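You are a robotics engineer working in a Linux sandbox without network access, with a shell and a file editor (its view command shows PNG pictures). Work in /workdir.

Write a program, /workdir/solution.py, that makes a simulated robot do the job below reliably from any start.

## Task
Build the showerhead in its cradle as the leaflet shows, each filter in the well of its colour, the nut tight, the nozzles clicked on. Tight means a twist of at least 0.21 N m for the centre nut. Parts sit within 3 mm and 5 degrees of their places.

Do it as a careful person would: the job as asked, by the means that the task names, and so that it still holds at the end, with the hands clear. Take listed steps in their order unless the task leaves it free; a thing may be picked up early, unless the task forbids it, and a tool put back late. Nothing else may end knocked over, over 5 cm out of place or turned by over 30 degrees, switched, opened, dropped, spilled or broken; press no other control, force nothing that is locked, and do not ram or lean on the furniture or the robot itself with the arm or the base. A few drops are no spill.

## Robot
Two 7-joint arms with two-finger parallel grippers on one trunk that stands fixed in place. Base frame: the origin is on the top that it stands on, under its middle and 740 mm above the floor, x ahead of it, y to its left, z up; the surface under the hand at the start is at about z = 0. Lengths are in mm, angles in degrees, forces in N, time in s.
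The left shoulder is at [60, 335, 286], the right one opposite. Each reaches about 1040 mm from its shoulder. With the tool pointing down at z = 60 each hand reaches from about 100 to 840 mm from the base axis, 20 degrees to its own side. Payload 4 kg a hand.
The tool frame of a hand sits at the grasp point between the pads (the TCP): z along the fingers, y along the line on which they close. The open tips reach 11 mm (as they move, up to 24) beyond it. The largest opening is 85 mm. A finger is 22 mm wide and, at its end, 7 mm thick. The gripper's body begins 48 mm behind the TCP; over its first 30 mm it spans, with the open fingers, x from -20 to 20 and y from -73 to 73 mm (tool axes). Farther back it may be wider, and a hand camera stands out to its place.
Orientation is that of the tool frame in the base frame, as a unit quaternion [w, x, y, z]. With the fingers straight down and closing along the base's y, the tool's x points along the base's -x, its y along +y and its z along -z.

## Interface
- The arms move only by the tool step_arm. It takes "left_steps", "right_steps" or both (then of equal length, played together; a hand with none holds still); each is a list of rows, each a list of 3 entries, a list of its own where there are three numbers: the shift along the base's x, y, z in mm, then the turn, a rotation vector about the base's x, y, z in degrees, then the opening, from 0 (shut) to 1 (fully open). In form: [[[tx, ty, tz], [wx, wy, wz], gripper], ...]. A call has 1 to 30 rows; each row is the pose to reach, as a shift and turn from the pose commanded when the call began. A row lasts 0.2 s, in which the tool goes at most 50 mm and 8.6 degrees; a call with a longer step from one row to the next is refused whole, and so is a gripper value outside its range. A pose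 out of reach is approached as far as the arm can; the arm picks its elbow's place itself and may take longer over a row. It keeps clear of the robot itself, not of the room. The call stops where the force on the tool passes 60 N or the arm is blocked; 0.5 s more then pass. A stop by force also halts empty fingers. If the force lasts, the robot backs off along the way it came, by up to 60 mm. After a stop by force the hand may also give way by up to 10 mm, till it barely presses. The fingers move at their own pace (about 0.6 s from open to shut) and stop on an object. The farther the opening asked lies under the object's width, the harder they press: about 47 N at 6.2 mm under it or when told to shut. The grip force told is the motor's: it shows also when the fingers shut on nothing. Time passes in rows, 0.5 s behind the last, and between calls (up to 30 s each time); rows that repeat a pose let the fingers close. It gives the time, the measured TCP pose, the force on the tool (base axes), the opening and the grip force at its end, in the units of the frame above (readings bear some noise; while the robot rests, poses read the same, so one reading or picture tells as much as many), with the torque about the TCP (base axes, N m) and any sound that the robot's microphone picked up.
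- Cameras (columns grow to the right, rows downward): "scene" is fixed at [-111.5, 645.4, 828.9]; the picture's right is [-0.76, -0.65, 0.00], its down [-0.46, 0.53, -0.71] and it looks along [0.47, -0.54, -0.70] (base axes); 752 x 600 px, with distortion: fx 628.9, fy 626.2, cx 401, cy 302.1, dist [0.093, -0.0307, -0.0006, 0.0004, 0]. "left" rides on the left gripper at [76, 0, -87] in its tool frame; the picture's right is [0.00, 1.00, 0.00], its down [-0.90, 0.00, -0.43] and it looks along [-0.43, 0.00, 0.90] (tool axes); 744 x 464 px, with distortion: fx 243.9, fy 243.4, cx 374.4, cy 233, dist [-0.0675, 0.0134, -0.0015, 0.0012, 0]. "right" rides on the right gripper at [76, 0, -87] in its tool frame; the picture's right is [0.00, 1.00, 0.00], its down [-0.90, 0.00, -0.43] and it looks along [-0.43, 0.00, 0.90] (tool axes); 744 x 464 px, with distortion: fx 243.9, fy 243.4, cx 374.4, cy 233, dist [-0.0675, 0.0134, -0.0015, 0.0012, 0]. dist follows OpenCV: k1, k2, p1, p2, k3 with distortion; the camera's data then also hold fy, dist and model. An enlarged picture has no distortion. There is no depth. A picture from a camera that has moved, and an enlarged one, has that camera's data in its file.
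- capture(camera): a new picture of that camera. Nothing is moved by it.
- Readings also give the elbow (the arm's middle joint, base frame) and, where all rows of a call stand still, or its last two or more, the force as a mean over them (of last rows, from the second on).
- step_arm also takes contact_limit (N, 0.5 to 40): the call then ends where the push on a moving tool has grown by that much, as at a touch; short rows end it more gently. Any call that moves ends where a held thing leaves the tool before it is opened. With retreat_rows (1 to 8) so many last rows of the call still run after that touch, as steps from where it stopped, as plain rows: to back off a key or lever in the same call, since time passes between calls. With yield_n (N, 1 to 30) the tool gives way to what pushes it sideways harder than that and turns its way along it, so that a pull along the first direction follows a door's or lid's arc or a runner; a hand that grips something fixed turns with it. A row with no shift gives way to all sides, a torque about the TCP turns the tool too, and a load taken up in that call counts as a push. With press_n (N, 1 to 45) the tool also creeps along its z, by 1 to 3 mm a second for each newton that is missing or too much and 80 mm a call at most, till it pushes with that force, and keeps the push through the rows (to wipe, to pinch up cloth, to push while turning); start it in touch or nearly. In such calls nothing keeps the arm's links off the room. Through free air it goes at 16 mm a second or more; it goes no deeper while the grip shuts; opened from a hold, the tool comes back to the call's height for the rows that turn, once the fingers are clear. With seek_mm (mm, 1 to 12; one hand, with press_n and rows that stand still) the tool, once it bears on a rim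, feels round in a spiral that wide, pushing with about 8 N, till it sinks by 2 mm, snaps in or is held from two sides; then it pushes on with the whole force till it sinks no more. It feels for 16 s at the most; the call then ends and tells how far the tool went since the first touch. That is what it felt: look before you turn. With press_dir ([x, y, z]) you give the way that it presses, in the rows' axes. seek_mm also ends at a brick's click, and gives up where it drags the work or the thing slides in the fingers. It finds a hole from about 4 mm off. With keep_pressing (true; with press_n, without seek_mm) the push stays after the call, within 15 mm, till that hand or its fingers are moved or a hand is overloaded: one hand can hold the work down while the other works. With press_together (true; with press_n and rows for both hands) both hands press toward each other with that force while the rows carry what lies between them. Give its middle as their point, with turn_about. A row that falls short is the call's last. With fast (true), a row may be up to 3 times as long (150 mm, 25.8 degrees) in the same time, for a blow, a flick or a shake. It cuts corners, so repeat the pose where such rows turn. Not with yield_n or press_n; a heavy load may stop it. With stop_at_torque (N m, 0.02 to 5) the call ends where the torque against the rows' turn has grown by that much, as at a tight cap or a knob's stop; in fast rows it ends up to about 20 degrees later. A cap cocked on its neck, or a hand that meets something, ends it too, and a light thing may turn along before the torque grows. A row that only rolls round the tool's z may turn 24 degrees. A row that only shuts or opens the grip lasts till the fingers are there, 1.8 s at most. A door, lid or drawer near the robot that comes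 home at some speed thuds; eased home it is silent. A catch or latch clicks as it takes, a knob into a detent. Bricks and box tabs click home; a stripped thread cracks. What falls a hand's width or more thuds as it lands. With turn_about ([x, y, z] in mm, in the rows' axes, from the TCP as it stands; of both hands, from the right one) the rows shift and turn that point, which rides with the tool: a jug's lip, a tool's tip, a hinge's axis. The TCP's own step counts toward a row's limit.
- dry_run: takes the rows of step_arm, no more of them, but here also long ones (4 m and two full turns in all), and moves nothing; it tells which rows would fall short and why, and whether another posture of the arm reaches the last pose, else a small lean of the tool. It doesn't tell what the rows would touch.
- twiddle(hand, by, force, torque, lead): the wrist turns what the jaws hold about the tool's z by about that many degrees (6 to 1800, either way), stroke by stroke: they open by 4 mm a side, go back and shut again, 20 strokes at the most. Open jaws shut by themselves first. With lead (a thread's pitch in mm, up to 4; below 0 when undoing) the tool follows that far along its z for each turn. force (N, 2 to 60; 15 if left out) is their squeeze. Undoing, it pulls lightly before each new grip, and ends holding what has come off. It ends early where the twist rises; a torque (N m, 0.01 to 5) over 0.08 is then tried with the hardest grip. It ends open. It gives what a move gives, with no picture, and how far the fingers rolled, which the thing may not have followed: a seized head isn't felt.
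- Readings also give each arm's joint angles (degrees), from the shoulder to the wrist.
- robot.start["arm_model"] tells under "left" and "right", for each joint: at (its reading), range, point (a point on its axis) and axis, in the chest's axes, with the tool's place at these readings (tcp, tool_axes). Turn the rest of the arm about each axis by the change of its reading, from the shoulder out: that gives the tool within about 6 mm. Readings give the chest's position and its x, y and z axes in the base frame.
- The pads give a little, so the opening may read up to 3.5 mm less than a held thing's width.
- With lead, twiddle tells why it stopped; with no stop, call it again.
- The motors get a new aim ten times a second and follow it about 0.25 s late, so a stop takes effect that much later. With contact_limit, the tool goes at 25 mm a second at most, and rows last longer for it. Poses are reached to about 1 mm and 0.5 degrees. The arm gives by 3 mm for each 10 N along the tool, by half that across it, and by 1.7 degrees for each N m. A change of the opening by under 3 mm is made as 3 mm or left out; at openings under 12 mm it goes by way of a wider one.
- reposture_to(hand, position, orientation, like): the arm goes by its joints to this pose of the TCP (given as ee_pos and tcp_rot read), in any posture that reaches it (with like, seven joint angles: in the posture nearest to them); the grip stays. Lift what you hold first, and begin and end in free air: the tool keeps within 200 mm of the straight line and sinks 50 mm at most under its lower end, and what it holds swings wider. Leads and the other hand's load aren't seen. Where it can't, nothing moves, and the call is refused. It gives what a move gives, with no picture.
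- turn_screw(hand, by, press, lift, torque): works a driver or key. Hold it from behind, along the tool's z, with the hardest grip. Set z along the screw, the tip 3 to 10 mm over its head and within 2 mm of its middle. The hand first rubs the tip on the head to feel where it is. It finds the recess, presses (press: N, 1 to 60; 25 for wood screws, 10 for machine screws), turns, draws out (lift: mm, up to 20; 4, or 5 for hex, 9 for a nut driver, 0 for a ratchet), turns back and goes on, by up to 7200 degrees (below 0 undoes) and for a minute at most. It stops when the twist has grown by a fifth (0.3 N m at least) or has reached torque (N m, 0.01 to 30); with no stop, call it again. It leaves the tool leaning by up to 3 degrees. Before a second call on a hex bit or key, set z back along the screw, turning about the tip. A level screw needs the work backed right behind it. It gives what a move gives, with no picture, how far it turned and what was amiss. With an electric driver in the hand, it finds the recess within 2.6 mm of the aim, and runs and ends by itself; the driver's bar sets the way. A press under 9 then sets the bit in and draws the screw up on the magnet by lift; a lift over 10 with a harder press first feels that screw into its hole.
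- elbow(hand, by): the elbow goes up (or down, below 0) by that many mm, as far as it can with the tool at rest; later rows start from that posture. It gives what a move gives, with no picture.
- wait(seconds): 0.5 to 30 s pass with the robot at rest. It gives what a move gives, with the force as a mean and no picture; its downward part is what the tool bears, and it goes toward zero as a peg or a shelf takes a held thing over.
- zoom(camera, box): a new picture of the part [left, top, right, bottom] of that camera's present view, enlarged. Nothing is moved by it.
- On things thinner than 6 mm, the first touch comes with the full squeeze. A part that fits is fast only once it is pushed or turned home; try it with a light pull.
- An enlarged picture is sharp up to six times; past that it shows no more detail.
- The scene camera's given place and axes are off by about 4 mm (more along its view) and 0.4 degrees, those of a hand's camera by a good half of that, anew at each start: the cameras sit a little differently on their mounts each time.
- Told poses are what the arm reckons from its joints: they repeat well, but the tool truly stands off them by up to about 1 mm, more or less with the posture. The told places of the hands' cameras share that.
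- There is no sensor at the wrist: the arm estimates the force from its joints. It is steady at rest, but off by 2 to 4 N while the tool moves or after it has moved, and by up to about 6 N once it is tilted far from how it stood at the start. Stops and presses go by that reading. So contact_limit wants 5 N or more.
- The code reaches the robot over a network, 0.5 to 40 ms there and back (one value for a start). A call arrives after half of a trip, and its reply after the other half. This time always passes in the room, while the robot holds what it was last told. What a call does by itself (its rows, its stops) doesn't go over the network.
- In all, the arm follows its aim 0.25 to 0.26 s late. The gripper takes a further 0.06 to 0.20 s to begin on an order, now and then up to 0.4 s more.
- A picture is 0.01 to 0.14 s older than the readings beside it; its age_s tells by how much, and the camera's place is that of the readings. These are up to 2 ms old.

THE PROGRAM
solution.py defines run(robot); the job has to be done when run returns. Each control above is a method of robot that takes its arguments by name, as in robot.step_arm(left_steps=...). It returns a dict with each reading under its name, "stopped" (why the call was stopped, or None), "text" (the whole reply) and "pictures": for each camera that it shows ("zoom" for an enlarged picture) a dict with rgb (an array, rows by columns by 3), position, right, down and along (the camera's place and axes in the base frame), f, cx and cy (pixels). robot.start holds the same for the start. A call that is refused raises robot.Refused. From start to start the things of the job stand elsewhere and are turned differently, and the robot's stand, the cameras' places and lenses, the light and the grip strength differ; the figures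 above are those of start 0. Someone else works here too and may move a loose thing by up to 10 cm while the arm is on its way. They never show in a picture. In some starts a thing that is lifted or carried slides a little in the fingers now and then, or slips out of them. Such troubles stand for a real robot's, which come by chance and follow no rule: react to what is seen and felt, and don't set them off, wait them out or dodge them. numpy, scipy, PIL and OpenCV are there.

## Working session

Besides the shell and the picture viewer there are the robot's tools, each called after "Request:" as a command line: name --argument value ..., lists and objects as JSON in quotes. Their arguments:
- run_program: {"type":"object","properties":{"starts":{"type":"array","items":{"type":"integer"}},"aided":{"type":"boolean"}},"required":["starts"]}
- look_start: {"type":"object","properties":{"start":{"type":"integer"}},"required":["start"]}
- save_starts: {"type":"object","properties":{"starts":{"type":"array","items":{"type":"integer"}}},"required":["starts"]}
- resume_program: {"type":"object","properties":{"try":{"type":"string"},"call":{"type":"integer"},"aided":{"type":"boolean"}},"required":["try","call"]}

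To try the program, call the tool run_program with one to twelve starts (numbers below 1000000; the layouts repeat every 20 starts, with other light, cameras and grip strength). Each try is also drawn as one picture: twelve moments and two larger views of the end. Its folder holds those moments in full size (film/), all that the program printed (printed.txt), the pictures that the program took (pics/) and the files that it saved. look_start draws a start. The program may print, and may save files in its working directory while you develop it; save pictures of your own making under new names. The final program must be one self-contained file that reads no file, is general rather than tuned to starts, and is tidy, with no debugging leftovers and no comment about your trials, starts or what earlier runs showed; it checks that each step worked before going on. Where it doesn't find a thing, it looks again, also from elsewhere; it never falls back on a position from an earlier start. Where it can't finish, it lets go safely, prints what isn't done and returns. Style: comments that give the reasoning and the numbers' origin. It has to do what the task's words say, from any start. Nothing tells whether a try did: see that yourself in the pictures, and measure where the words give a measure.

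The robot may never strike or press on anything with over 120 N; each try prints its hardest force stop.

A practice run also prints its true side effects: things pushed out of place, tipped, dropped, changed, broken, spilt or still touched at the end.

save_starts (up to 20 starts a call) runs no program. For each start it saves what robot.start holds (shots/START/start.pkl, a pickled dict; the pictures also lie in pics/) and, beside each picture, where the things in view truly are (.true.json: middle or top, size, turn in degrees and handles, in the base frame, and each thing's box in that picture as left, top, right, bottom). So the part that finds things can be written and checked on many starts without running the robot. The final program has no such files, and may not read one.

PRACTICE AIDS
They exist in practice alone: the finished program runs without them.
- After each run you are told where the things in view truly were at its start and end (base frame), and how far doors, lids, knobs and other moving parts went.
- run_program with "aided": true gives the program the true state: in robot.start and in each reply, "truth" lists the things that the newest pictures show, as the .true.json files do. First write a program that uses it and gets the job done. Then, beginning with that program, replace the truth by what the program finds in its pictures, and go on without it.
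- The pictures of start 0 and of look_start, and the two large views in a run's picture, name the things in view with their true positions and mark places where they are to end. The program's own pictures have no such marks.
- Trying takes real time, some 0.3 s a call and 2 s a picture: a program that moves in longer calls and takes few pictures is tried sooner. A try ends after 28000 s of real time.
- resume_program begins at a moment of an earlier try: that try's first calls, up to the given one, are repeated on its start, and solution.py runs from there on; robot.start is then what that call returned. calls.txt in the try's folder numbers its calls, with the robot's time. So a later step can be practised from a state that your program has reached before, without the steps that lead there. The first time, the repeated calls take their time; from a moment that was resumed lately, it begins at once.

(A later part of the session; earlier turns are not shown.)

```bash
cd /workdir; cat dev/src/8_build.py; cat dev/spy.py
```

```text
# --------------------------------------------------------------------------------- assembly

NUT_PITCH = 1.25  # an M8 stud
NUT_TORQUE = 0.32  # the 0.21 N m asked for, with a margin for the wrist's estimate
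# The leaflet shows the handle midway between two nozzles; the nut drags the plate back by about 7 degrees as it bites.
PLATE_TURN = 30.0 + 7.0
FIRM_PUSH = 40.0  # the most that a guarded move allows; its late stop adds some 6 N


@dataclass(eq=False)
class Seat:
    """Where a part belongs."""
    kind: Kind
    carrier: Shape  # BODY or PLATE
    at: np.ndarray  # the part's underside, in the carrier's frame
    entry: float  # how far over that the part meets the post, well or spigot
    sticks: float = 0.0  # how far over it a light push leaves the part, for it has to be pressed or screwed on
    filled: bool = False


class Builder(Handler):
    """Puts the parts on their seats."""

    def __init__(self, robot):
        super().__init__(robot)
        self.steps = []

    def build(self):
        self.survey()
        if self.room.body is None:
            raise Stuck("the showerhead's body is nowhere to be seen")
        wells = self.read_wells()
        self.steps = [[Seat(POST_SEAL, BODY, UP * BOWL_FLOOR, POST_TOP - BOWL_FLOOR, 50)],
                      [Seat(kind, BODY, wells[kind.colour], 8.6) for kind in FILTERS],
                      [Seat(DIFFUSER_DISC, BODY, UP * 42, POST_TOP - 42)],
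                      [Seat(SPRAY_PLATE, BODY, UP * BOWL_RIM, POST_TOP - BOWL_RIM)],
                      [Seat(CENTRE_NUT, PLATE, UP * PLATE.height, 10, 7.5)],
                      [Seat(NOZZLES, PLATE, spigot, 7, 5.7) for spigot in SPIGOTS]]
        for seats in self.steps:
            for seat in seats:
                self.fill(seat)

    def read_wells(self):
        """Which well has which colour."""
        for height in (150, 200, 120):
            arm = self.begin_best(self.view_options(self.room.body.at, height), "the bowl").arm
            with contextlib.suppress(Setback):
                body, shot = self.measure_carrier(BODY), arm.zoom(self.room.body.at + UP * 25, 60)
                rim = np.array([polar(14.5, angle, 8.6) for angle in range(0, 360, 10)])
                wells = {colour_name(shot, body.to_world(well + rim)): well for well in WELLS}
                if set(wells) == {kind.colour for kind in FILTERS}:
                    return wells
        raise Stuck("the wells' colours cannot be told apart")

    def fill(self, seat):
        """Brings a part onto the seat, and starts over after each setback."""
        for _ in range(12):
            try:
                self.take(seat.kind)
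                part = self.arm.part
                target = self.insert(seat)
                if target is None:
                    self.set_down()
                    continue
                finish = {POST_SEAL: self.push_seal, CENTRE_NUT: self.screw_nut, NOZZLES: self.click_nozzle}
                finish.get(seat.kind, self.release)(target)
                self.check(part, target, 1.8, 2, "does not sit on its seat")
                seat.filled = part.seated = True
                return
            except Setback as setback:
                print(f"{seat.kind.name}: {setback}; trying again")
                self.recover()
        raise Stuck(f"the {seat.kind.name} would not go onto its seat")

    def recover(self):
        """Leaves the working hand empty and clear of things."""
        arm = self.arm
        with contextlib.suppress(Setback):
            if arm.aim.at[2] < 130:
                arm.move(arm.aim @ Pose(-UP * 30), step=12)
        with contextlib.suppress(Setback):
            if arm.part:
                self.measure_grip()
        for _ in range(3):
            with contextlib.suppress(Setback):
                if arm.part:
                    self.set_down()
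            if arm.part and not arm.holds():
                arm.part.pose = arm.measured() @ arm.grip
                self.lose(arm.part, "has slipped")
                arm.part = None
        if arm.part:
            raise Stuck(f"the {arm.part.kind.name} cannot be set down")

    def measure_carrier(self, shape):
        """The body or the plate as this hand's camera sees it, so that the hand's own errors drop out."""
        room, arm = self.room, self.arm
        plate = next(part for part in room.parts if part.kind is SPRAY_PLATE) if shape is PLATE else None
        pose = plate.pose if plate else room.body
        others = [pair for pair in room.solids(pose.at) if pair[0] is not shape]
        shot = arm.zoom(pose.to_world(shape.middle), 66)
        guesses = [pose @ Pose(axes=turn(z=angle)) for angle in (span(15, 5) if plate else [0])]
        fit = fit_shape(shot, shape, guesses, grid(span(5, 1), span(5, 1), [0]), [9, 9, 1, 0.3, 0.3, 9], others)
        if fit.quality < 0.4:
            raise Setback("the showerhead cannot be made out")
        if plate:
            plate.pose = fit.pose
        else:
            room.body = fit.pose
        return fit.pose

    def seat_pose(self, seat, carrier):
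        return Pose(carrier.to_world(seat.at), turn(z=carrier.yaw + PLATE_TURN))

    def holding(self, target, heading, height):
        """The tool's pose that holds the part upright, that high over the target, at about that heading."""
        arm = self.arm
        axes = tool_axes(heading)
        axes = shortest_turn(axes @ arm.grip.axes[:, 2], UP) @ axes
        if arm.part.kind is SPRAY_PLATE:
            axes = turn(z=wrap(target.yaw - Pose(axes=axes @ arm.grip.axes).yaw, PLATE.period)) @ axes
        return Pose(target.at + UP * height - axes @ arm.grip.at, axes)

    def held_straight(self):
        """Whether the part sits so in the fingers that they stay clear of what is round its seat."""
        arm = self.arm
        kind = arm.part.kind
        if kind.two_ended and arm.grip.tilt < 90:
            arm.grip = kind.shape.turned_over(arm.grip)
        tips = arm.grip.to_local(UP * 24)
        return arm.grip.tilt > 172 and norm(tips[:2]) < 3.5 and -2.2 < tips[2] - kind.tips < 5

    def insert(self, seat):
        """Lowers the held part onto its seat, as far as a light push takes it.

        Returns the seat's pose, or None if the part has to be taken anew first.
        """
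        arm, room, shape = self.arm, self.room, seat.kind.shape
        if not self.held_straight():
            return None
        carrier = room.body if seat.carrier is BODY else next(part.pose for part in room.parts if part.kind is SPRAY_PLATE)
        target, obstacles = self.seat_pose(seat, carrier), room.obstacles(arm.part)
        # Off the middle there is room for the fingers only along the circle of wells or spigots.
        outward = bearing(target.at - carrier.at)
        headings = [outward, outward + 180] if norm(seat.at[:2]) else bearing(target.at - arm.shoulder) + span(90, 30)
        options = []
        for heading in headings:
            poses = [self.holding(target, heading, height) for height in (seat.entry + 12, 0)]
            if seat.kind.ledge:  # a disc would hide the bowl, so the hand stops short with the camera over it
                poses.insert(0, Pose([*(target.at - polar(95, heading_of(poses[0])))[:2], 150], poses[0].axes))
            gap = clearance(obstacles, poses[-1], seat.kind.width + 5)
            options.append(Option(self.effort(arm, poses[0]) + 3 * max(0, 1.5 - gap), arm, poses, arm.opening))
        heading = heading_of(self.begin_best(options, "the showerhead").poses[0])
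        for attempt in range(3):
            self.measure_grip()
            if not self.held_straight():
                return None
            if attempt == 0 or not seat.kind.ledge:
                target = self.seat_pose(seat, self.measure_carrier(seat.carrier))
            if seat.kind.ledge:
                arm.move(self.holding(target, heading, seat.entry + 12))
                self.measure_grip()
            arm.move(self.holding(target, heading, seat.entry + 3), step=10)
            if seat.kind.squeeze:  # too soft a grip to feel anything with
                arm.touch(self.holding(target, heading, seat.sticks - 4), 8)
                return target
            arm.touch(self.holding(target, heading, seat.sticks - 6), 8)
            if (arm.measured() @ arm.grip).at[2] - target.at[2] < seat.sticks + 1.5:
                return target
            arm.move(self.holding(target, heading, seat.entry + 12), step=8)
        return None

    # What each part needs once it is on its seat

    def release(self, target):
        self.let_go(5)

    def push_down(self, top, opening):
        """Pushes firmly with the finger tips on what has its top at that point when it is home."""
        arm = self.arm
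        arm.opening = opening
        over = Pose([*top[:2], arm.aim.at[2]], tool_axes(heading_of(arm.aim)))
        arm.follow([over] * 3)
        arm.touch(Pose(top + UP * 20, over.axes), 8, 5)
        arm.touch(Pose(top - UP * 6, over.axes), FIRM_PUSH, 2)  # 30 mm deep: the arm gives by 18 under this push

    def push_seal(self, target):
        """The seal binds on the post, so the tips straddle the post (12 mm) and slide it down from above."""
        arm = self.arm
        part = arm.part
        self.let_go(8)
        self.check(part, target.shifted(UP * 30), 32, 1.3, "did not go over the post")
        self.push_down(target.at + UP * SEAL.height, 15)
        arm.move(Pose(target.at + UP * 110, arm.aim.axes), step=12)
        arm.set_opening(50)

    def screw_nut(self, target):
        """Runs the nut down its six turns of thread and tightens it."""
        arm = self.arm
        part = arm.part
        for _ in range(6):
            arm.reply = self.robot.twiddle(hand=arm.side, by=800, force=20, torque=NUT_TORQUE, lead=NUT_PITCH)
            arm.aim, arm.opening, arm.part = arm.measured(), arm.read("width"), None
            stopped = arm.reply["stopped"] or ""
            self.check(part, target.shifted(UP * 4), 6, 1.5, "is not on its thread")
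            if "torque asked" in stopped:
                arm.move(arm.aim.shifted(UP * LOOK_BACK), step=12)
                return
        raise Setback("the nut did not come tight")

    def click_nozzle(self, target):
        """Presses the nozzle on as it is held; if the fingers slide down it before it snaps, then from above."""
        arm = self.arm
        part = arm.part
        arm.touch(arm.aim.shifted(-UP * 36), FIRM_PUSH, 2)
        snapped = bool(arm.reply.get("heard"))
        self.let_go(7)
        if not snapped:
            self.check(part, target.shifted(UP * 3), 4, 1.5, "missed its spigot")
            self.push_down(target.at + UP * NOZZLE.height, 0)
            arm.move(arm.aim.shifted(UP * 33), step=12)
            arm.set_opening(40)

    def check(self, part, pose, up_or_down, sideways, complaint):
        """Looks whether the part stands upright at that pose, within so many mm."""
        shape = part.kind.shape
        shot = self.arm.zoom(pose.to_world(shape.middle), shape.radius + 14 + 0.6 * up_or_down)
        guesses = [pose.shifted(UP * height) for height in span(up_or_down, 8)]
        fit = fit_shape(shot, shape, guesses, grid(span(2, 1), span(2, 1), span(4, 1)), [1, 1, 3, 2, 2, 9],
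                        self.room.solids(pose.at, part))
        part.pose = fit.pose if fit.quality > 0.4 else pose
        if fit.quality <= 0.4:
            raise self.lose(part, complaint)
        off = fit.pose.at - pose.at
        if norm(off[:2]) > sideways or abs(off[2]) > up_or_down or fit.pose.tilt > 4.5:
            raise Setback(f"the {part.kind.name} {complaint}")

    def finish(self):
        """Lets go of anything still held, as low as can be, and takes both hands away."""
        with contextlib.suppress(Setback, Stuck):
            self.recover()
        for arm in (self.arm, *self.arms):
            with contextlib.suppress(Setback):
                if not arm.is_at(arm.rest, 20, 10):
                    self.travel(arm, arm.rest)


def run(robot):
    builder = Builder(robot)
    try:
        builder.build()
        print("The showerhead is built.")
    except (Setback, Stuck, robot.Refused) as trouble:
        left = [seat.kind.name for seats in builder.steps for seat in seats if not seat.filled]
        print(f"Stopped, because {trouble}. Not fitted: {', '.join(left) or 'any part'}.")
    builder.finish()

# ======== development logging (not part of the final program)
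import pickle, time, sys, builtins
LOG=open('log.txt','w'); STATE={'t':0,'n':0,'k':0}
def log(*a): builtins.print('%d %.0fs'%(STATE['n'],STATE['t']),*a,file=LOG,flush=True)
MAXSET=3; MAXT=1100; np.set_printoptions(suppress=True)
def print(*a): builtins.print(*a); log('PRINT',*a); STATE['k']+=1
CALLS=open('trace.txt','w')
class Proxy:
    def __init__(s,r): s._r=r; s.start=r.start; s.Refused=r.Refused
    def __getattr__(s,name):
        f=getattr(s._r,name)
        def call(**kw):
            if STATE['k']>MAXSET or STATE['t']>MAXT: builtins.print('DEV ABORT'); sys.exit(0)
            r=f(**kw); STATE['n']+=1; STATE['t']=r.get('t') or STATE['t']
            h=kw.get('hand') or ('left' if 'left_steps' in kw else 'right' if 'right_steps' in kw else None)
            a={k:(v if not k.endswith('steps') else (len(v),np.round(v[-1][0],1).tolist(),np.round(v[-1][1],1).tolist(),round(v[-1][2]*85,1))) for k,v in kw.items()}
            extra=[l for l in r['text'].split('\n') if not l.startswith(('left_','right_','chest','t:','stops so')) and 'joints allow' not in l] if name not in('zoom','capture') else ''
            builtins.print(STATE['n'],name,a,'->',*([r.get('t')]+[r.get(h+'_'+k) for k in('ee_pos','wrist_force','width','grasp_force','joint angles')] if h and 't' in r else []),extra,file=CALLS,flush=True)
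            if r.get('heard'): log('HEARD',r['heard'])
            if name=='twiddle': log('twiddle',r['stopped'],r.get('fingers rolled'),r.get(h+'_ee_pos'),r.get(h+'_torque'))
            if 'contact_limit' in kw: log('touch',kw['contact_limit'],(r['stopped'] or '')[:60],r.get(h+'_ee_pos'),r.get(h+'_width'))
            return r
        return call
def _save(shot):
    if not hasattr(shot,'name'):
        shot.name='s%04d'%STATE['n']
        d={k:(v if not isinstance(v,Pose) else (v.at,v.axes)) for k,v in shot.__dict__.items() if k not in('tones','_blurred','rgb')}
        d['jpg']=cv2.imencode('.jpg',shot.rgb,[cv2.IMWRITE_JPEG_QUALITY,97,cv2.IMWRITE_JPEG_SAMPLING_FACTOR,cv2.IMWRITE_JPEG_SAMPLING_FACTOR_444])[1]
        pickle.dump(('shot',d),SHOTS); SHOTS.flush()
    return shot.name
SHOTS=open('shots.pkl','wb')
NAMES={id(v):k for k,v in list(globals().items()) if isinstance(v,Shape)}
def _logged(fn):
    def g(shot,shape,*a,**k):
        t0=time.process_time(); f=fn(shot,shape,*a,**k); fr=sys._getframe(1)
        while fr.f_code.co_name in('<genexpr>','<dictcomp>','<listcomp>','best_of'): fr=fr.f_back
        who=fr.f_code.co_name
        if who!='recognise':
            n=_save(shot); pickle.dump(('fit',n,who,NAMES[id(shape)],f.pose.at,f.pose.axes,f.quality),SHOTS); SHOTS.flush()
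            x=''
            if who=='measure_grip': gp=shot.tool.inverse()@f.pose; x='grip %s swing %.1f'%(gp.at.round(1),np.degrees(np.arctan2(gp.axes[0,2],-gp.axes[2,2])))
            log(' fit',n,who,NAMES[id(shape)],f.pose.at.round(1),'tilt %.1f yaw %.1f q %.2f'%(f.pose.tilt,f.pose.yaw,f.quality),x,'(%.1fs)'%(time.process_time()-t0))
        return f
    return g
fit_shape=_logged(fit_shape); recognise=_logged(recognise)
_cn=colour_name
def colour_name(shot,points):
    c=_cn(shot,points); r,g,b=np.median(sample(shot.tones,shot.project(points)),0); log('  colour',c,'r-g %.2f b-g %.2f g %.0f'%(r-g,b-g,np.exp(g)-25),sys._getframe(2).f_code.co_name); return c
def _traced(cls,name):
    fn=getattr(cls,name)
    def g(self,*a,**k):
        t0=time.process_time()
        if name not in('begin_best','calibrate'): log(name,*[getattr(x,'name',None) or getattr(x,'side',None) or getattr(getattr(x,'kind',None),'name','') for x in a])
        try: r=fn(self,*a,**k)
        except Setback as e: log('  setback in',name,e); raise
        if name=='begin_best': log('  chose',a[1],r.arm.side,'cost %.1f lean %d head %.0f open %.0f'%(r.cost,r.lean,heading_of(r.poses[-1]),r.opening),r.poses[-1].at.round(0),'failed',sum(o.cost==np.inf for o in a[0]),'(%.1fs)'%(time.process_time()-t0))
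        if name=='calibrate': log('calibrated',self.calibrated,self.correction.at.round(2).tolist(),turn_vector(self.correction.axes).round(2).tolist())
        if name=='survey':
            im=np.uint8(np.dstack([self.room.free*255,~self.room.blocked*255,self.room.free*255])); cv2.imwrite('map.png',im[::-1,::-1])
            log('FOUND',[(p.kind.name,p.pose.at.round(0).tolist()) for p in self.room.parts],self.room.body and (self.room.body.at.round(1),round(self.room.body.yaw,1)))
        if name in('fill','survey','read_wells'): _snapshot(self)
        return r
    setattr(cls,name,g)
def _snapshot(b):
    P=lambda p:p and (p.at,p.axes); r=b.room
    pickle.dump(dict(parts=[(KINDS.index(p.kind),P(p.pose),p.seated) for p in r.parts],body=P(r.body),free=np.packbits(r.free),blocked=np.packbits(r.blocked),tall=r.tall.astype(np.float16),on_table=r.on_table,corr=[P(a.correction) for a in b.arms],arm=b.arms.index(b.arm)),open('state%d.pkl'%STATE['n'],'wb'))
for _n in('survey','look_over','begin_best','take','set_down'): _traced(Handler,_n)
for _n in('fill','insert','recover','push_down','read_wells'): _traced(Builder,_n)
_traced(Arm,'calibrate')
_run=run
def run(robot):
    pickle.dump(robot.start,open('start.pkl','wb'))
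    _run(Proxy(robot))
```

```bash
cd /workdir; grep -v -E "identify .* q 0\.[0-4]" runs/015_start24/log.txt | sed -n '/FOUND/,$p' | cut -c1-190 | head -70; echo ======; grep -v -E "identify .* q 0\.[0-4]" runs/015_start87/log.txt | sed -n '/FOUND/,$p' | cut -c1-170 | grep -v colour
```

```text
35 43s FOUND [('spray plate', [441.0, -141.0, 0.0]), ('nozzle', [386.0, -4.0, -0.0]), ('carbon filter', [304.0, 284.0, -0.0]), ('nozzle', [232.0, -190.0, -0.0]), ('post seal', [248.0, -62.0,
35 43s read_wells
37 46s   chose the bowl left cost 0.2 lean 0 head -45 open 85 [241. 129. 150.] failed 0 (0.0s)
38 46s  fit s0038 measure_carrier BODY [270.  100.2  -0.4] tilt 0.1 yaw 0.1 q 0.88  (0.4s)
39 46s   colour black r-g 0.02 b-g 0.01 g 33 g
39 46s   colour orange r-g 0.46 b-g -0.31 g 94 g
39 46s   colour green r-g -0.28 b-g -0.32 g 116 g
39 46s   colour white r-g 0.03 b-g -0.02 g 156 g
39 46s fill post seal
39 46s take post seal
41 51s   chose the post seal left cost 0.1 lean 0 head -60 open 40 [248. -62.  37.] failed 0 (0.0s)
42 51s  fit s0042 take SEAL [247.4 -62.9   0.5] tilt 0.1 yaw 1.1 q 0.84  (0.1s)
42 51s   colour blue r-g -0.20 b-g 0.46 g 68 take
44 53s touch 10  [247.6, -62.7, 36.1] 40.4
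46 56s insert post seal
48 60s   chose the showerhead left cost 12.2 lean 0 head -48 open 20 [270. 100.  53.] failed 0 (0.1s)
49 60s  fit s0049 measure_grip SEAL [269.9 100.9  93.5] tilt 0.8 yaw 12.8 q 0.49 grip [-1.  -0.4 37.3] swing 0.6 (0.1s)
49 60s  fit s0049 measure_grip SEAL [267.3 102.8  85.5] tilt 5.3 yaw 9.7 q 0.48 grip [-4.   0.3 45.3] swing -5.5 (0.3s)
50 60s  fit s0050 measure_carrier BODY [270.  100.2  -0.1] tilt 0.0 yaw 0.0 q 0.83  (0.4s)
52 63s touch 8 stopped in row 8 (left hand): the force on the tool changed  [270.1, 99.1, 106.6] 22.1
55 66s  fit s0055 check SEAL [270.4  99.4  71. ] tilt 1.2 yaw 36.0 q 0.84  (0.2s)
55 66s push_down  
57 69s touch 8 stopped in row 8 (left hand): the force on the tool changed  [270.5, 100.1, 118.4] 14.4
58 72s touch 40.0 stopped in row 9 (left hand): the force on the tool changed  [270.4, 99.0, 111.4] 14.4
61 74s  fit s0061 check SEAL [267.2  97.1  11.8] tilt 0.5 yaw 37.0 q 0.13  (0.1s)
61 74s PRINT post seal: the post seal does not sit on its seat; trying again
61 74s recover
62 75s take post seal
64 76s   chose a place to look from left cost 0.1 lean 0 head -45 open 85 [242. 128. 190.] failed 0 (0.0s)
64 76s look_over left
66 76s  fit s0066 identify SEAL [268.  100.6  63. ] tilt 10.5 yaw 7.4 q 0.87  (12.5s)
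66 76s   colour blue r-g -0.19 b-g 0.43 g 61 identify
68 92s   chose the post seal left cost 0.0 lean 0 head -44 open 40 [273.  96.  98.] failed 0 (0.0s)
69 92s  fit s0069 take SEAL [268.9 101.4  63.6] tilt 10.9 yaw 7.8 q 0.87  (0.2s)
69 92s   colour blue r-g -0.18 b-g 0.43 g 69 take
71 94s touch 10  [271.9, 95.5, 98.7] 39.6
73 98s insert post seal
75 99s   chose the showerhead left cost 13.6 lean 0 head -48 open 20 [270. 100.  54.] failed 0 (0.0s)
76 99s  fit s0076 measure_grip SEAL [269.5 101.2  93. ] tilt 1.3 yaw 4.4 q 0.39 grip [-1.2  0.2 37.9] swing 1.2 (0.1s)
76 99s  fit s0076 measure_grip SEAL [266.5 104.5  95.4] tilt 20.5 yaw 6.9 q 0.86 grip [-5.7  0.2 35.5] swing 20.5 (0.4s)
76 99s set_down
78 102s   setback in begin_best stopped in row 5 (left hand): the held thing left the tool; the commanded pose is now the measured one
78 102s   setback in set_down stopped in row 5 (left hand): the held thing left the tool; the commanded pose is now the measured one
78 102s PRINT post seal: stopped in row 5 (left hand): the held thing left the tool; the commanded pose is now the measured one; trying again
78 102s recover
80 103s  fit s0080 measure_grip SEAL [263.5 -31.2  41.6] tilt 0.6 yaw -9.1 q 0.23 grip [-5.8  1.2 33.8] swing 21.0 (0.1s)
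80 103s  fit s0080 measure_grip SEAL [255.5 -15.4  38.4] tilt 24.1 yaw -3.9 q 0.28 grip [-23.4   0.3  30.6] swing 44.8 (0.4s)
80 103s set_down
82 105s   chose a free spot on the table left cost 0.0 lean 0 head -60 open 20 [267. -34.  35.] failed 0 (0.0s)
83 105s  fit s0083 measure_grip SEAL [271.4 -39.4  17.3] tilt 0.7 yaw -6.9 q 0.21 grip [-5.3 -0.8 32.1] swing 19.9 (0.1s)
83 105s  fit s0083 measure_grip SEAL [267.  -33.4  19.4] tilt 31.0 yaw -2.5 q 0.35 grip [-11.4   0.   27.6] swing -10.5 (0.4s)
84 107s touch 7 stopped in row 5 (left hand): the force on the tool changed  [266.7, -34.1, 44.6] 21.1
86 109s take post seal
88 113s   chose the post seal left cost 0.0 lean 0 head -60 open 40 [270. -40.  36.] failed 0 (0.0s)
89 113s  fit s0089 take SEAL [265.4 -38.    2.1] tilt 0.3 yaw -6.8 q 0.15  (0.1s)
89 113s   setback in take the post seal is no longer where it was
89 113s PRINT post seal: the post seal is no longer where it was; trying again
89 113s recover
90 114s take post seal
92 115s   chose a place to look from left cost 0.4 lean 0 head -45 open 85 [242. -12. 190.] failed 0 (0.0s)
92 115s look_over left
96 115s look_over left 
99 115s  fit s0099 identify SEAL [248.  -62.6   7.3] tilt 117.2 yaw -167.7 q 0.56  (3.5s)
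99 115s   colour green r-g -0.25 b-g -0.25 g 98 identify
100 115s  fit s0100 identify SEAL [424.   23.8  58.9] tilt 83.4 yaw 87.3 q 0.54  (11.9s)
101 115s  fit s0101 identify SEAL [483.9  40.    8.4] tilt 69.0 yaw 71.1 q 0.53  (11.6s)
103 157s   chose a place to look from left cost 0.3 lean 0 head -45 open 85 [182.  28. 250.] failed 0 (0.0s)
103 157s look_over left
105 157s  fit s0105 identify SEAL [267.4 -50.6  10.9] tilt 90.0 yaw -126.3 q 0.51  (0.3s)
106 157s look_over left 
======
33 39s FOUND [('diffuser disc', [476.0, 237.0, -1.0]), ('mineral filter', [436.0, 346.0, 1.0]), ('nozzle', [173.0, 194.0, 1.0]), ('post seal', [341.0, 369.0, 1.0]), ('car
33 39s read_wells
35 42s   chose the bowl left cost 0.2 lean 0 head -45 open 85 [271. 155. 150.] failed 0 (0.0s)
36 42s  fit s0036 measure_carrier BODY [297.2 127.4  -0.4] tilt 0.2 yaw -44.9 q 0.80  (0.4s)
37 42s fill post seal
37 42s take post seal
39 46s   chose the post seal left cost 0.1 lean 0 head 0 open 40 [341. 369.  37.] failed 0 (0.0s)
40 46s  fit s0040 take SEAL [339.9 368.2  -0.1] tilt 0.1 yaw 3.2 q 0.91  (0.1s)
42 49s touch 10  [340.0, 367.5, 36.0] 40.1
44 51s insert post seal
46 54s   chose the showerhead left cost 14.0 lean 0 head -41 open 20 [297. 127.  54.] failed 0 (0.1s)
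47 54s  fit s0047 measure_grip SEAL [295.9 127.1  93.2] tilt 0.4 yaw -37.4 q 0.60 grip [-0.6  0.  36.8] swing -0.1 (0.1s)
48 54s  fit s0048 measure_carrier BODY [297.  127.3  -0.4] tilt 0.2 yaw -44.9 q 0.78  (0.4s)
50 57s touch 8  [298.4, 126.6, 102.4] 20.7
53 60s  fit s0053 check SEAL [296.9 127.7  65.2] tilt 0.9 yaw -7.9 q 0.64  (0.2s)
53 60s push_down  
55 64s touch 8 stopped in row 9 (left hand): the force on the tool changed  [297.4, 126.8, 114.4] 15.0
56 69s touch 40.0 stopped in row 24 (left hand): the force on the tool changed [297.1, 127.5, 66.5] 15.0
59 72s  fit s0059 check SEAL [297.9 127.3  18. ] tilt 0.9 yaw -3.1 q 0.83  (0.1s)
59 72s fill cotton filter
59 72s take cotton filter
61 76s   chose the cotton filter left cost 0.0 lean 0 head 30 open 42 [400. 517.  39.] failed 0 (0.0s)
62 76s  fit s0062 take FILTER [399.9 516.8   0.5] tilt 0.1 yaw 164.2 q 0.81  (0.1s)
64 78s touch 10  [399.8, 516.4, 36.1] 41.5
66 81s insert cotton filter
68 86s   chose the showerhead left cost 1.0 lean 0 head 270 open 0 [297.  95.  54.] failed 0 (0.2s)
69 86s  fit s0069 measure_grip FILTER [296.5  95.5  37.7] tilt 0.3 yaw 41.8 q 0.71 grip [-0.5  0.1 36.8] swing 0.0 (0.1s)
70 86s  fit s0070 measure_carrier BODY [298.4 127.4   0.1] tilt 0.2 yaw -45.0 q 0.73  (0.3s)
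72 89s touch 8 stopped in row 6 (left hand): the force on the tool changed  [298.7, 94.9, 55.1] 24.1
75 92s  fit s0075 check FILTER [298.8  95.6  18.1] tilt 0.2 yaw -1.5 q 0.81  (0.2s)
75 92s fill carbon filter
75 92s take carbon filter
77 97s   chose the carbon filter left cost 0.5 lean 0 head -30 open 42 [332. 266.  38.] failed 0 (0.1s)
78 97s  fit s0078 take FILTER [330.5 265.3  -0.3] tilt 0.1 yaw 11.4 q 0.87  (0.2s)
80 99s touch 10  [331.0, 265.0, 36.8] 42.5
82 102s insert carbon filter
84 104s   chose the showerhead left cost 1.0 lean 0 head -0 open 0 [330. 127.  56.] failed 0 (0.1s)
85 104s  fit s0085 measure_grip FILTER [330.  127.   38.7] tilt 0.0 yaw 40.7 q 0.70 grip [-0.3  0.  36.8] swing 0.2 (0.1s)
86 104s  fit s0086 measure_carrier BODY [298.  127.   -0.4] tilt 0.1 yaw -45.2 q 0.70  (0.4s)
88 107s touch 8 stopped in row 6 (left hand): the force on the tool changed  [330.6, 126.9, 54.9] 24.1
91 110s  fit s0091 check FILTER [330.5 126.7  18.1] tilt 0.2 yaw -2.8 q 0.83  (0.2s)
91 110s fill citrus filter
91 110s take citrus filter
93 113s   chose the citrus filter left cost 0.4 lean 0 head 30 open 42 [424. 441.  38.] failed 0 (0.1s)
94 113s  fit s0094 take FILTER [423.  440.4   0.2] tilt 0.1 yaw -158.2 q 0.89  (0.1s)
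96 116s touch 10  [423.2, 440.5, 37.0] 42.5
98 118s insert citrus filter
100 123s   chose the showerhead left cost 1.3 lean 0 head 270 open 0 [298. 159.  54.] failed 0 (0.1s)
101 123s  fit s0101 measure_grip FILTER [298.3 158.7  38.2] tilt 0.5 yaw 81.2 q 0.71 grip [ 0.2  0.  36.7] swing -0.2 (0.1s)
102 123s  fit s0102 measure_carrier BODY [298.5 127.3  -0.3] tilt 0.2 yaw -45.2 q 0.80  (0.4s)
104 126s touch 8 stopped in row 6 (left hand): the force on the tool changed  [298.8, 159.5, 55.0] 23.5
107 129s  fit s0107 check FILTER [299.1 159.3  18.9] tilt 0.3 yaw -9.3 q 0.78  (0.2s)
107 129s fill mineral filter
107 129s take mineral filter
109 133s   chose the mineral filter left cost 0.6 lean 0 head 0 open 42 [436. 346.  38.] failed 0 (0.1s)
110 133s  fit s0110 take FILTER [434.9 345.6   0.1] tilt 0.1 yaw 167.8 q 0.89  (0.1s)
112 136s touch 10  [435.4, 345.5, 37.1] 42.5
114 138s insert mineral filter
116 141s   chose the showerhead left cost 1.0 lean 0 head -0 open 0 [267. 127.  55.] failed 0 (0.1s)
117 141s  fit s0117 measure_grip FILTER [266.1 126.8  38.2] tilt 0.1 yaw 168.2 q 0.76 grip [-0.3  0.  36.6] swing 0.1 (0.1s)
118 141s  fit s0118 measure_carrier BODY [298.2 127.   -0.4] tilt 0.2 yaw -45.0 q 0.86  (0.4s)
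120 144s touch 8 stopped in row 6 (left hand): the force on the tool changed  [266.5, 127.0, 55.0] 23.5
123 146s  fit s0123 check FILTER [266.2 126.7  18.4] tilt 0.0 yaw -12.4 q 0.83  (0.2s)
123 146s fill diffuser disc
123 146s take diffuser disc
125 150s   chose the diffuser disc left cost 0.8 lean 0 head 45 open 42 [476. 237.  29.] failed 0 (0.1s)
126 150s  fit s0126 take DIFFUSER [473.4 237.7  -0.8] tilt 0.3 yaw -0.5 q 0.66  (0.1s)
128 153s touch 10  [472.9, 237.2, 29.1] 42.5
130 155s insert diffuser disc
132 158s   chose the showerhead left cost 0.6 lean 0 head -11 open 0 [298. 127.  72.] failed 0 (0.1s)
133 158s  fit s0133 measure_grip DIFFUSER [205.  145.3 120.4] tilt 1.4 yaw -56.8 q 0.72 grip [ 0.7 -0.1 29.3] swing 1.1 (0.1s)
134 158s  fit s0134 measure_carrier BODY [298.2 127.1  -0.4] tilt 0.1 yaw -45.1 q 0.76  (0.4s)
136 160s  fit s0136 measure_grip DIFFUSER [297.8 126.9  94.5] tilt 0.4 yaw -57.6 q 0.72 grip [ 0.8 -0.1 29.1] swing 1.7 (0.1s)
138 165s touch 8 stopped in row 17 (left hand): the force on the tool changed [296.4, 127.1, 71.7] 23.1
141 167s  fit s0141 check DIFFUSER [297.8 126.8  41.1] tilt 0.2 yaw -8.1 q 0.77  (0.1s)
141 167s fill spray plate
141 167s take spray plate
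145 176s   chose the spray plate right cost 3.8 lean 0 head 135 open 44 [ 29. 173.  50.] failed 0 (0.1s)
146 176s  fit s0146 take PLATE [ 29.4 175.7   0.1] tilt 0.1 yaw -20.3 q 0.74  (0.3s)
148 179s touch 10  [29.0, 175.3, 50.0] 44.5
150 181s insert spray plate
152 186s   chose the showerhead right cost 0.5 lean 0 head 87 open 0 [298. 127.  87.] failed 0 (0.2s)
153 186s  fit s0153 measure_grip PLATE [293.8  32.2  99.7] tilt 0.2 yaw -68.6 q 0.74 grip [ 0.2  0.  49.8] swing -0.2 (0.3s)
154 186s  fit s0154 measure_carrier BODY [299.5 128.4  -0.3] tilt 0.3 yaw -44.8 q 0.92  (0.4s)
156 188s  fit s0156 measure_grip PLATE [299.4 130.3  96.2] tilt 0.0 yaw -67.7 q 0.55 grip [ 2.3 -0.1 47.6] swing -0.6 (0.3s)
158 193s touch 8 stopped in row 18 (right hand): the force on the tool change [298.9, 127.0, 88.2] 25.8
160 196s  fit s0160 measure_grip PLATE [299.8 125.8  92.3] tilt 0.1 yaw -67.8 q 0.74 grip [ 0.4  0.  49.7] swing -0.5 (0.3s)
162 197s  fit s0162 measure_grip PLATE [299.5 130.2  95.9] tilt 0.5 yaw -67.8 q 0.54 grip [ 2.4 -0.  47.6] swing -0.9 (0.2s)
162 197s  fit s0162 measure_grip PLATE [299.5 128.1  93.8] tilt 0.2 yaw -67.8 q 0.73 grip [ 0.4  0.1 49.7] swing -0.5 (0.9s)
164 203s touch 8 stopped in row 18 (right hand): the force on the tool change [299.2, 128.6, 88.1] 25.5
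167 205s  fit s0167 check PLATE [300.  129.9  40.3] tilt 1.0 yaw -7.9 q 0.56  (0.4s)
167 205s PRINT spray plate: the spray plate does not sit on its seat; trying again
167 205s recover
167 205s take spray plate
169 208s   chose the spray plate right cost 0.3 lean 0 head 75 open 44 [300. 130.  90.] failed 0 (0.0s)
170 208s  fit s0170 take PLATE [300.7 130.3  40.8] tilt 0.9 yaw -7.6 q 0.56  (0.5s)
172 212s touch 10  [300.3, 129.8, 90.5] 43.9
174 214s insert spray plate
176 215s   chose the showerhead right cost 0.2 lean 0 head 75 open 0 [299. 129.  88.] failed 0 (0.0s)
177 215s  fit s0177 measure_grip PLATE [276.3  41.6 101.4] tilt 1.5 yaw -6.4 q 0.24 grip [ 5.8  0.5 48.1] swing -2.4 (0.3s)
177 215s  fit s0177 measure_grip PLATE [276.3  46.2  98.8] tilt 19.5 yaw -4.5 q 0.60 grip [10.3 -0.8 50.6] swing -20.4 (1.1s)
177 215s set_down
179 219s   chose a free spot on the table right cost 0.2 lean 0 head 80 open 0 [172.  48.  52.] failed 0 (0.0s)
180 219s  fit s0180 measure_grip PLATE [170.3  39.9  13. ] tilt 1.6 yaw 0.5 q 0.62 grip [10.3 -0.9 50.5] swing -20.3 (0.3s)
181 221s touch 7 stopped in row 6 (right hand): the force on the tool changed [171.8, 47.8, 51.6] 25.5
183 223s take spray plate
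185 226s   chose the spray plate right cost 0.0 lean 0 head 75 open 44 [170.  40.  51.] failed 0 (0.0s)
186 226s  fit s0186 take PLATE [170.7  39.6  -0. ] tilt 0.8 yaw 1.3 q 0.72  (0.3s)
188 229s touch 10  [171.5, 39.3, 50.1] 44.5
190 232s insert spray plate
192 233s   chose the showerhead right cost 0.1 lean 0 head 66 open 0 [299. 128.  88.] failed 0 (0.0s)
193 233s  fit s0193 measure_grip PLATE [261.6  40.7 100. ] tilt 0.2 yaw -8.0 q 0.71 grip [-0.5 -0.2 49.8] swing -0.2 (0.3s)
194 233s  fit s0194 measure_carrier BODY [295.3 130.9  -1.7] tilt 0.3 yaw -44.6 q 0.19  (0.4s)
194 233s   setback in insert the showerhead cannot be made out
194 233s PRINT spray plate: the showerhead cannot be made out; trying again
194 233s recover
195 233s  fit s0195 measure_grip PLATE [261.3  40.6 100. ] tilt 0.4 yaw -7.9 q 0.71 grip [-0.5 -0.1 49.8] swing -0.2 (0.3s)
195 233s set_down
197 237s   chose a free spot on the table right cost 0.1 lean 0 head 80 open 0 [170.  41.  50.] failed 0 (0.0s)
198 237s  fit s0198 measure_grip PLATE [170.7  39.9  12.5] tilt 0.0 yaw 6.4 q 0.73 grip [-0.5 -0.1 49.8] swing -0.2 (0.3s)
199 239s touch 7 stopped in row 7 (right hand): the force on the tool changed [171.0, 41.1, 50.1] 25.2
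201 242s take spray plate
203 245s   chose the spray plate right cost 0.1 lean 0 head 75 open 44 [171.  40.  50.] failed 0 (0.0s)
204 245s  fit s0204 take PLATE [171.9  40.5   0.1] tilt 0.2 yaw 6.4 q 0.71  (0.3s)
206 248s touch 10  [171.8, 40.6, 49.7] 44.5
208 250s insert spray plate
210 252s   chose the showerhead right cost 0.1 lean 0 head 61 open 0 [299. 128.  88.] failed 0 (0.0s)
211 252s  fit s0211 measure_grip PLATE [253.   44.6  99.6] tilt 0.1 yaw -7.8 q 0.72 grip [ 0.1  0.  49.3] swing -0.0 (0.3s)
212 252s  fit s0212 measure_carrier BODY [293.8 130.3   1.2] tilt 0.4 yaw -44.8 q 0.20  (0.4s)
212 252s   setback in insert the showerhead cannot be made out
212 252s PRINT spray plate: the showerhead cannot be made out; trying again
212 252s recover
213 252s  fit s0213 measure_grip PLATE [253.4  45.  100.5] tilt 0.2 yaw -7.8 q 0.71 grip [ 0.1  0.1 49.3] swing -0.0 (0.3s)
213 252s set_down
215 256s   chose a free spot on the table right cost 0.2 lean 0 head 80 open 0 [170.  40.  49.] failed 0 (0.0s)
216 256s  fit s0216 measure_grip PLATE [170.7  40.1  12.3] tilt 0.3 yaw 11.6 q 0.73 grip [ 0.1  0.1 49.3] swing -0.0 (0.3s)
217 258s touch 7 stopped in row 7 (right hand): the force on the tool changed [170.9, 41.1, 49.4] 25.5
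219 261s take spray plate
221 264s   chose the spray plate right cost 0.1 lean 0 head 75 open 44 [171.  41.  50.] failed 0 (0.0s)
222 264s  fit s0222 take PLATE [171.8  41.2   0.3] tilt 0.2 yaw 11.5 q 0.71  (0.3s)
224 267s touch 10  [171.3, 41.4, 49.3] 43.5
226 269s insert spray plate
228 271s   chose the showerhead right cost 0.2 lean 0 head 56 open 0 [299. 128.  87.] failed 0 (0.0s)
229 271s  fit s0229 measure_grip PLATE [246.4  49.1 100.7] tilt 0.2 yaw -8.0 q 0.73 grip [-0.1  0.  48.9] swing -0.1 (0.3s)
230 271s  fit s0230 measure_carrier BODY [297.9 125.2   1.8] tilt 0.4 yaw -44.8 q 0.18  (0.4s)
230 271s   setback in insert the showerhead cannot be made out
230 271s PRINT spray plate: the showerhead cannot be made out; trying again
230 271s recover
```

```bash
cd /workdir; cat dev/see.py dev/lib.py dev/ed.py dev/mk.sh; python3 dev/see.py 015_start87 2 740 156 162 167 170
```

```text
# see.py run cols width shot...
exec(open('/workdir/dev/lib.py').read())
shots,fits=load(sys.argv[1]); ims=[]
for n in sys.argv[4:]:
    n='s%04d'%int(n); f=max((f for f in fits if f[0]==n),key=lambda f:f[-1])
    ims.append(draw(mkshot(shots[n]),[(globals()[f[2]],Pose(f[3],f[4]))],'%s %s %s %.2f'%(n,f[1],f[2],f[5])))
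sheet(ims,int(sys.argv[2]),int(sys.argv[3]))
import glob,pickle,json,time,sys
exec(''.join(open(f).read() for f in sorted(glob.glob('/workdir/dev/src/[1-9]*.py'))))
def survey(n):
    f=glob.glob(f'/workdir/runs/012_start{n}/survey.pkl')[0]
    return [Shot(p,Pose(*c),Pose(*t)) for p,c,t in pickle.load(open(f,'rb'))]
def truth(n):
    T={}
    for f in glob.glob(f'/workdir/shots/{n%20}/pics/*.true.json'):
        d=json.load(open(f))
        for t in (d if isinstance(d,list) else d['things']): T[t['name'],round(t['centre'][0]),round(t['centre'][1])]=t
    return list(T.values())
STARTS=[24,45,66,87,109,132,155,178]
def load(run):
    shots,fits={},[]
    f=open(glob.glob(f'/workdir/runs/{run}*/shots.pkl')[0],'rb')
    while True:
        try: e=pickle.load(f)
        except Exception: break
        if e[0]=='shot': shots[e[1]['name']]=e[1]
        else: fits.append(e[1:])
    return shots,fits
def mkshot(d):
    s=Shot.__new__(Shot); s.__dict__.update(d); s.rgb=cv2.imdecode(d['jpg'],1); s.camera=Pose(*d['camera']); s.tool=Pose(*d['tool'])
    s.tones=np.log(s.rgb.astype(np.float32)+25); s._blurred={}; return s
def draw(s,items,label=''):
    im=s.rgb.copy()
    for shape,pose in items:
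        pts,_=visible_edges(s,shape,pose,True)
        for u in s.project(pose.to_world(pts)): cv2.circle(im,tuple(int(v) for v in u*16),20,(255,0,0),-1,cv2.LINE_AA,4)
    cv2.putText(im,label,(4,22),0,.75,(255,255,0),2,cv2.LINE_AA); return im
def sheet(ims,cols,w,out='/tmp/m.png'):
    ims=[cv2.resize(i,(w,int(w*.624)),interpolation=cv2.INTER_AREA) for i in ims]
    while len(ims)%cols: ims.append(ims[0]*0)
    cv2.imwrite(out,np.vstack([np.hstack(ims[i:i+cols]) for i in range(0,len(ims),cols)])[...,::-1])
def sub(f,*pairs):
    import glob
    p=glob.glob(f'/workdir/dev/src/{f}_*.py')[0] if isinstance(f,int) else '/workdir/dev/'+f; s=open(p).read()
    for a,b in zip(pairs[::2],pairs[1::2]):
        if isinstance(a,tuple):
            i=s.index(a[0]); j=s.index(a[1],i) if a[1] else len(s); s=s[:i]+b+s[j:]
        else:
            assert a in s,(f,a); s=s.replace(a,b)
    open(p,'w').write(s)
#!/bin/sh
cd /workdir; cat dev/src/[1-9]*.py "$@" > solution.py; python3 -c "import ast;ast.parse(open('solution.py').read())"
```

View /tmp/m.png

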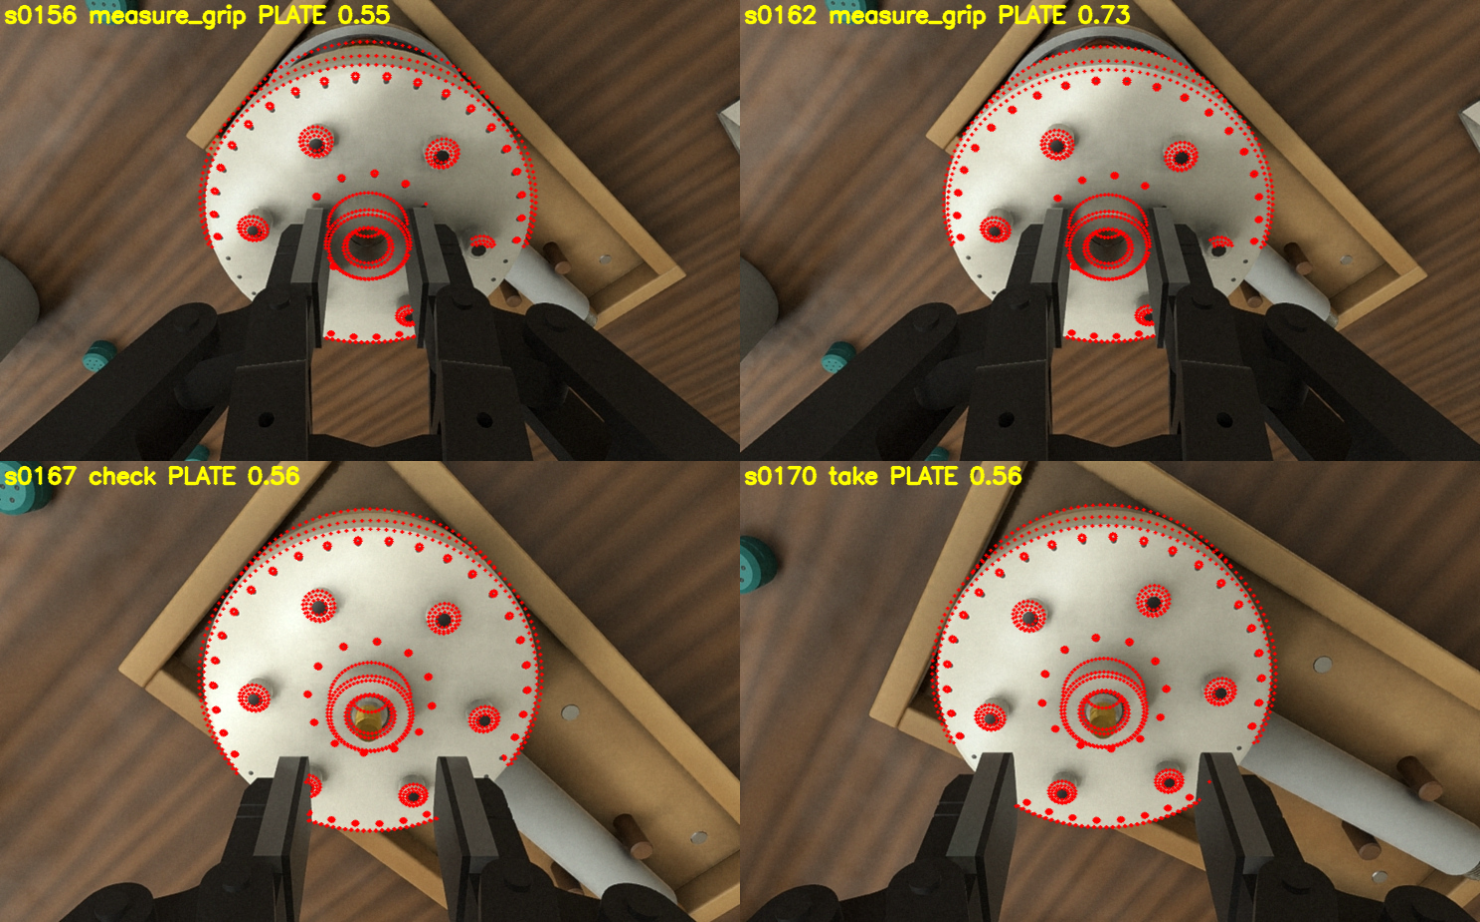

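```bash
cd /workdir; python3 dev/see.py 015_start24 3 500 49 55 61 69 76 89; sed -n '44,62p' runs/015_start24/trace.txt | cut -c1-420
```

```text
44 step_arm {'left_steps': (6, [0.1, -0.2, -28.1], [0.0, -0.0, 0.0], 40.0), 'contact_limit': 10} -> 53.4 [247.6, -62.7, 36.1] [-0.4, 1.3, -0.3] 40.4 0.1 [43.7, 44.1, -30.9, 107.5, 35.2, 38.1, -36.0] []
45 step_arm {'left_steps': (2, [0.0, 0.0, 0.0], [0.0, 0.0, 0.0], 20.2)} -> 54.5 [247.6, -62.8, 36.0] [-0.4, 1.2, 0.3] 19.6 5.3 [43.7, 44.1, -30.9, 107.5, 35.2, 38.1, -36.0] []
46 step_arm {'left_steps': (3, [0.0, 0.0, 12.0], [0.0, 0.0, 0.0], 20.2)} -> 56.4 [247.7, -62.9, 48.2] [0.1, -0.8, -3.1] 19.6 5.6 [43.1, 42.9, -32.0, 107.0, 34.1, 39.8, -35.1] []
47 dry_run {'left_steps': (10, [22.6, 163.2, 5.1], [-0.0, 0.0, 11.7], 20.2)} -> ['every row is in reach']
48 step_arm {'left_steps': (9, [22.6, 163.2, 82.1], [-0.0, 0.0, 11.7], 20.2)} -> 59.6 [270.4, 99.6, 130.8] [-1.9, -0.2, -0.5] 19.6 5.5 [16.0, 21.7, -39.6, 124.6, 21.1, 40.5, -21.5] []
49 zoom {'camera': 'left', 'box': [302, 225, 447, 315]} -> 
50 zoom {'camera': 'left', 'box': [236, 135, 513, 308]} -> 
51 step_arm {'left_steps': (1, [-0.0, -0.6, -7.2], [-0.4, -0.4, 0.1], 20.2)} -> 61.1 [269.8, 98.7, 122.9] [-0.1, 0.1, -1.2] 19.6 4.8 [17.4, 22.2, -38.5, 125.9, 22.6, 38.0, -23.4] []
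52 step_arm {'left_steps': (8, [0.1, 0.2, -21.9], [-0.0, 0.0, 0.0], 20.2), 'contact_limit': 8} -> 63.4 [270.1, 99.1, 106.6] [-0.7, 0.0, -0.8] 22.1 6.4 [19.6, 24.4, -36.0, 127.0, 25.2, 35.1, -25.7] ["stopped in row 8 (left hand): the force on the tool changed by as much as was asked; the commanded pose now lies on the row's line, as far along as the tool got"]
53 step_arm {'left_steps': (2, [0.0, 0.0, 0.0], [0.0, 0.0, 0.0], 30.0)} -> 64.3 [270.1, 99.2, 106.5] [-0.6, -0.2, -1.3] 30.4 0.1 [19.6, 24.4, -36.0, 127.0, 25.2, 35.1, -25.8] []
54 step_arm {'left_steps': (4, [-0.3, 0.4, 45.0], [0.0, 0.0, 0.0], 30.0)} -> 65.6 [269.9, 100.0, 151.6] [-1.2, 0.2, -3.0] 30.4 0.1 [14.2, 18.5, -41.3, 123.4, 17.9, 43.5, -18.7] []
55 zoom {'camera': 'left', 'box': [286, 167, 463, 278]} -> 
56 step_arm {'left_steps': (3, [0.2, 0.4, 0.0], [0.4, 0.4, -0.0], 15.0)} -> 67.0 [270.2, 99.9, 151.8] [-0.6, -0.1, -2.7] 14.4 0.0 [14.1, 18.8, -41.3, 122.8, 17.7, 44.2, -18.4] []
57 step_arm {'left_steps': (18, [-0.0, 0.1, -89.8], [-0.0, -0.0, -0.0], 15.0), 'contact_limit': 8} -> 69.2 [270.5, 100.1, 118.4] [-2.1, -0.4, -1.9] 14.4 0.0 [18.1, 23.0, -37.4, 125.7, 22.6, 38.0, -23.1] ["stopped in row 8 (left hand): the force on the tool changed by as much as was asked; the commanded pose now lies on the row's line, as far along as the tool got"]
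58 step_arm {'left_steps': (29, [-0.0, 0.0, -82.5], [0.0, 0.0, 0.0], 15.0), 'contact_limit': 40.0} -> 71.5 [270.4, 99.0, 111.4] [-1.7, -0.2, 2.3] 14.4 0.0 [19.4, 23.8, -36.1, 126.3, 23.8, 36.4, -24.3] ["stopped in row 9 (left hand): the force on the tool changed by as much as was asked; the commanded pose now lies on the row's line, as far along as the tool got"]
59 step_arm {'left_steps': (2, [-0.0, 0.0, 16.5], [0.0, 0.0, 0.0], 15.0)} -> 72.5 [269.9, 100.3, 127.3] [0.1, 1.2, -1.2] 14.4 0.1 [17.3, 21.5, -38.1, 125.4, 21.2, 39.2, -21.9] []
60 step_arm {'left_steps': (2, [0.0, 0.0, 0.0], [0.0, 0.0, 0.0], 50.0)} -> 73.8 [270.0, 100.3, 127.3] [-0.1, 1.2, -1.3] 50.4 0.1 [17.4, 21.5, -38.1, 125.4, 21.2, 39.2, -21.9] []
61 zoom {'camera': 'left', 'box': [313, 181, 437, 258]} -> 
62 step_arm {'left_steps': (3, [-0.0, 0.0, 30.0], [0.0, 0.0, 0.0], 50.0)} -> 75.2 [269.6, 100.0, 157.8] [0.5, 0.7, -2.7] 50.4 0.1 [14.1, 17.6, -41.0, 122.7, 16.6, 44.9, -17.4] []
```

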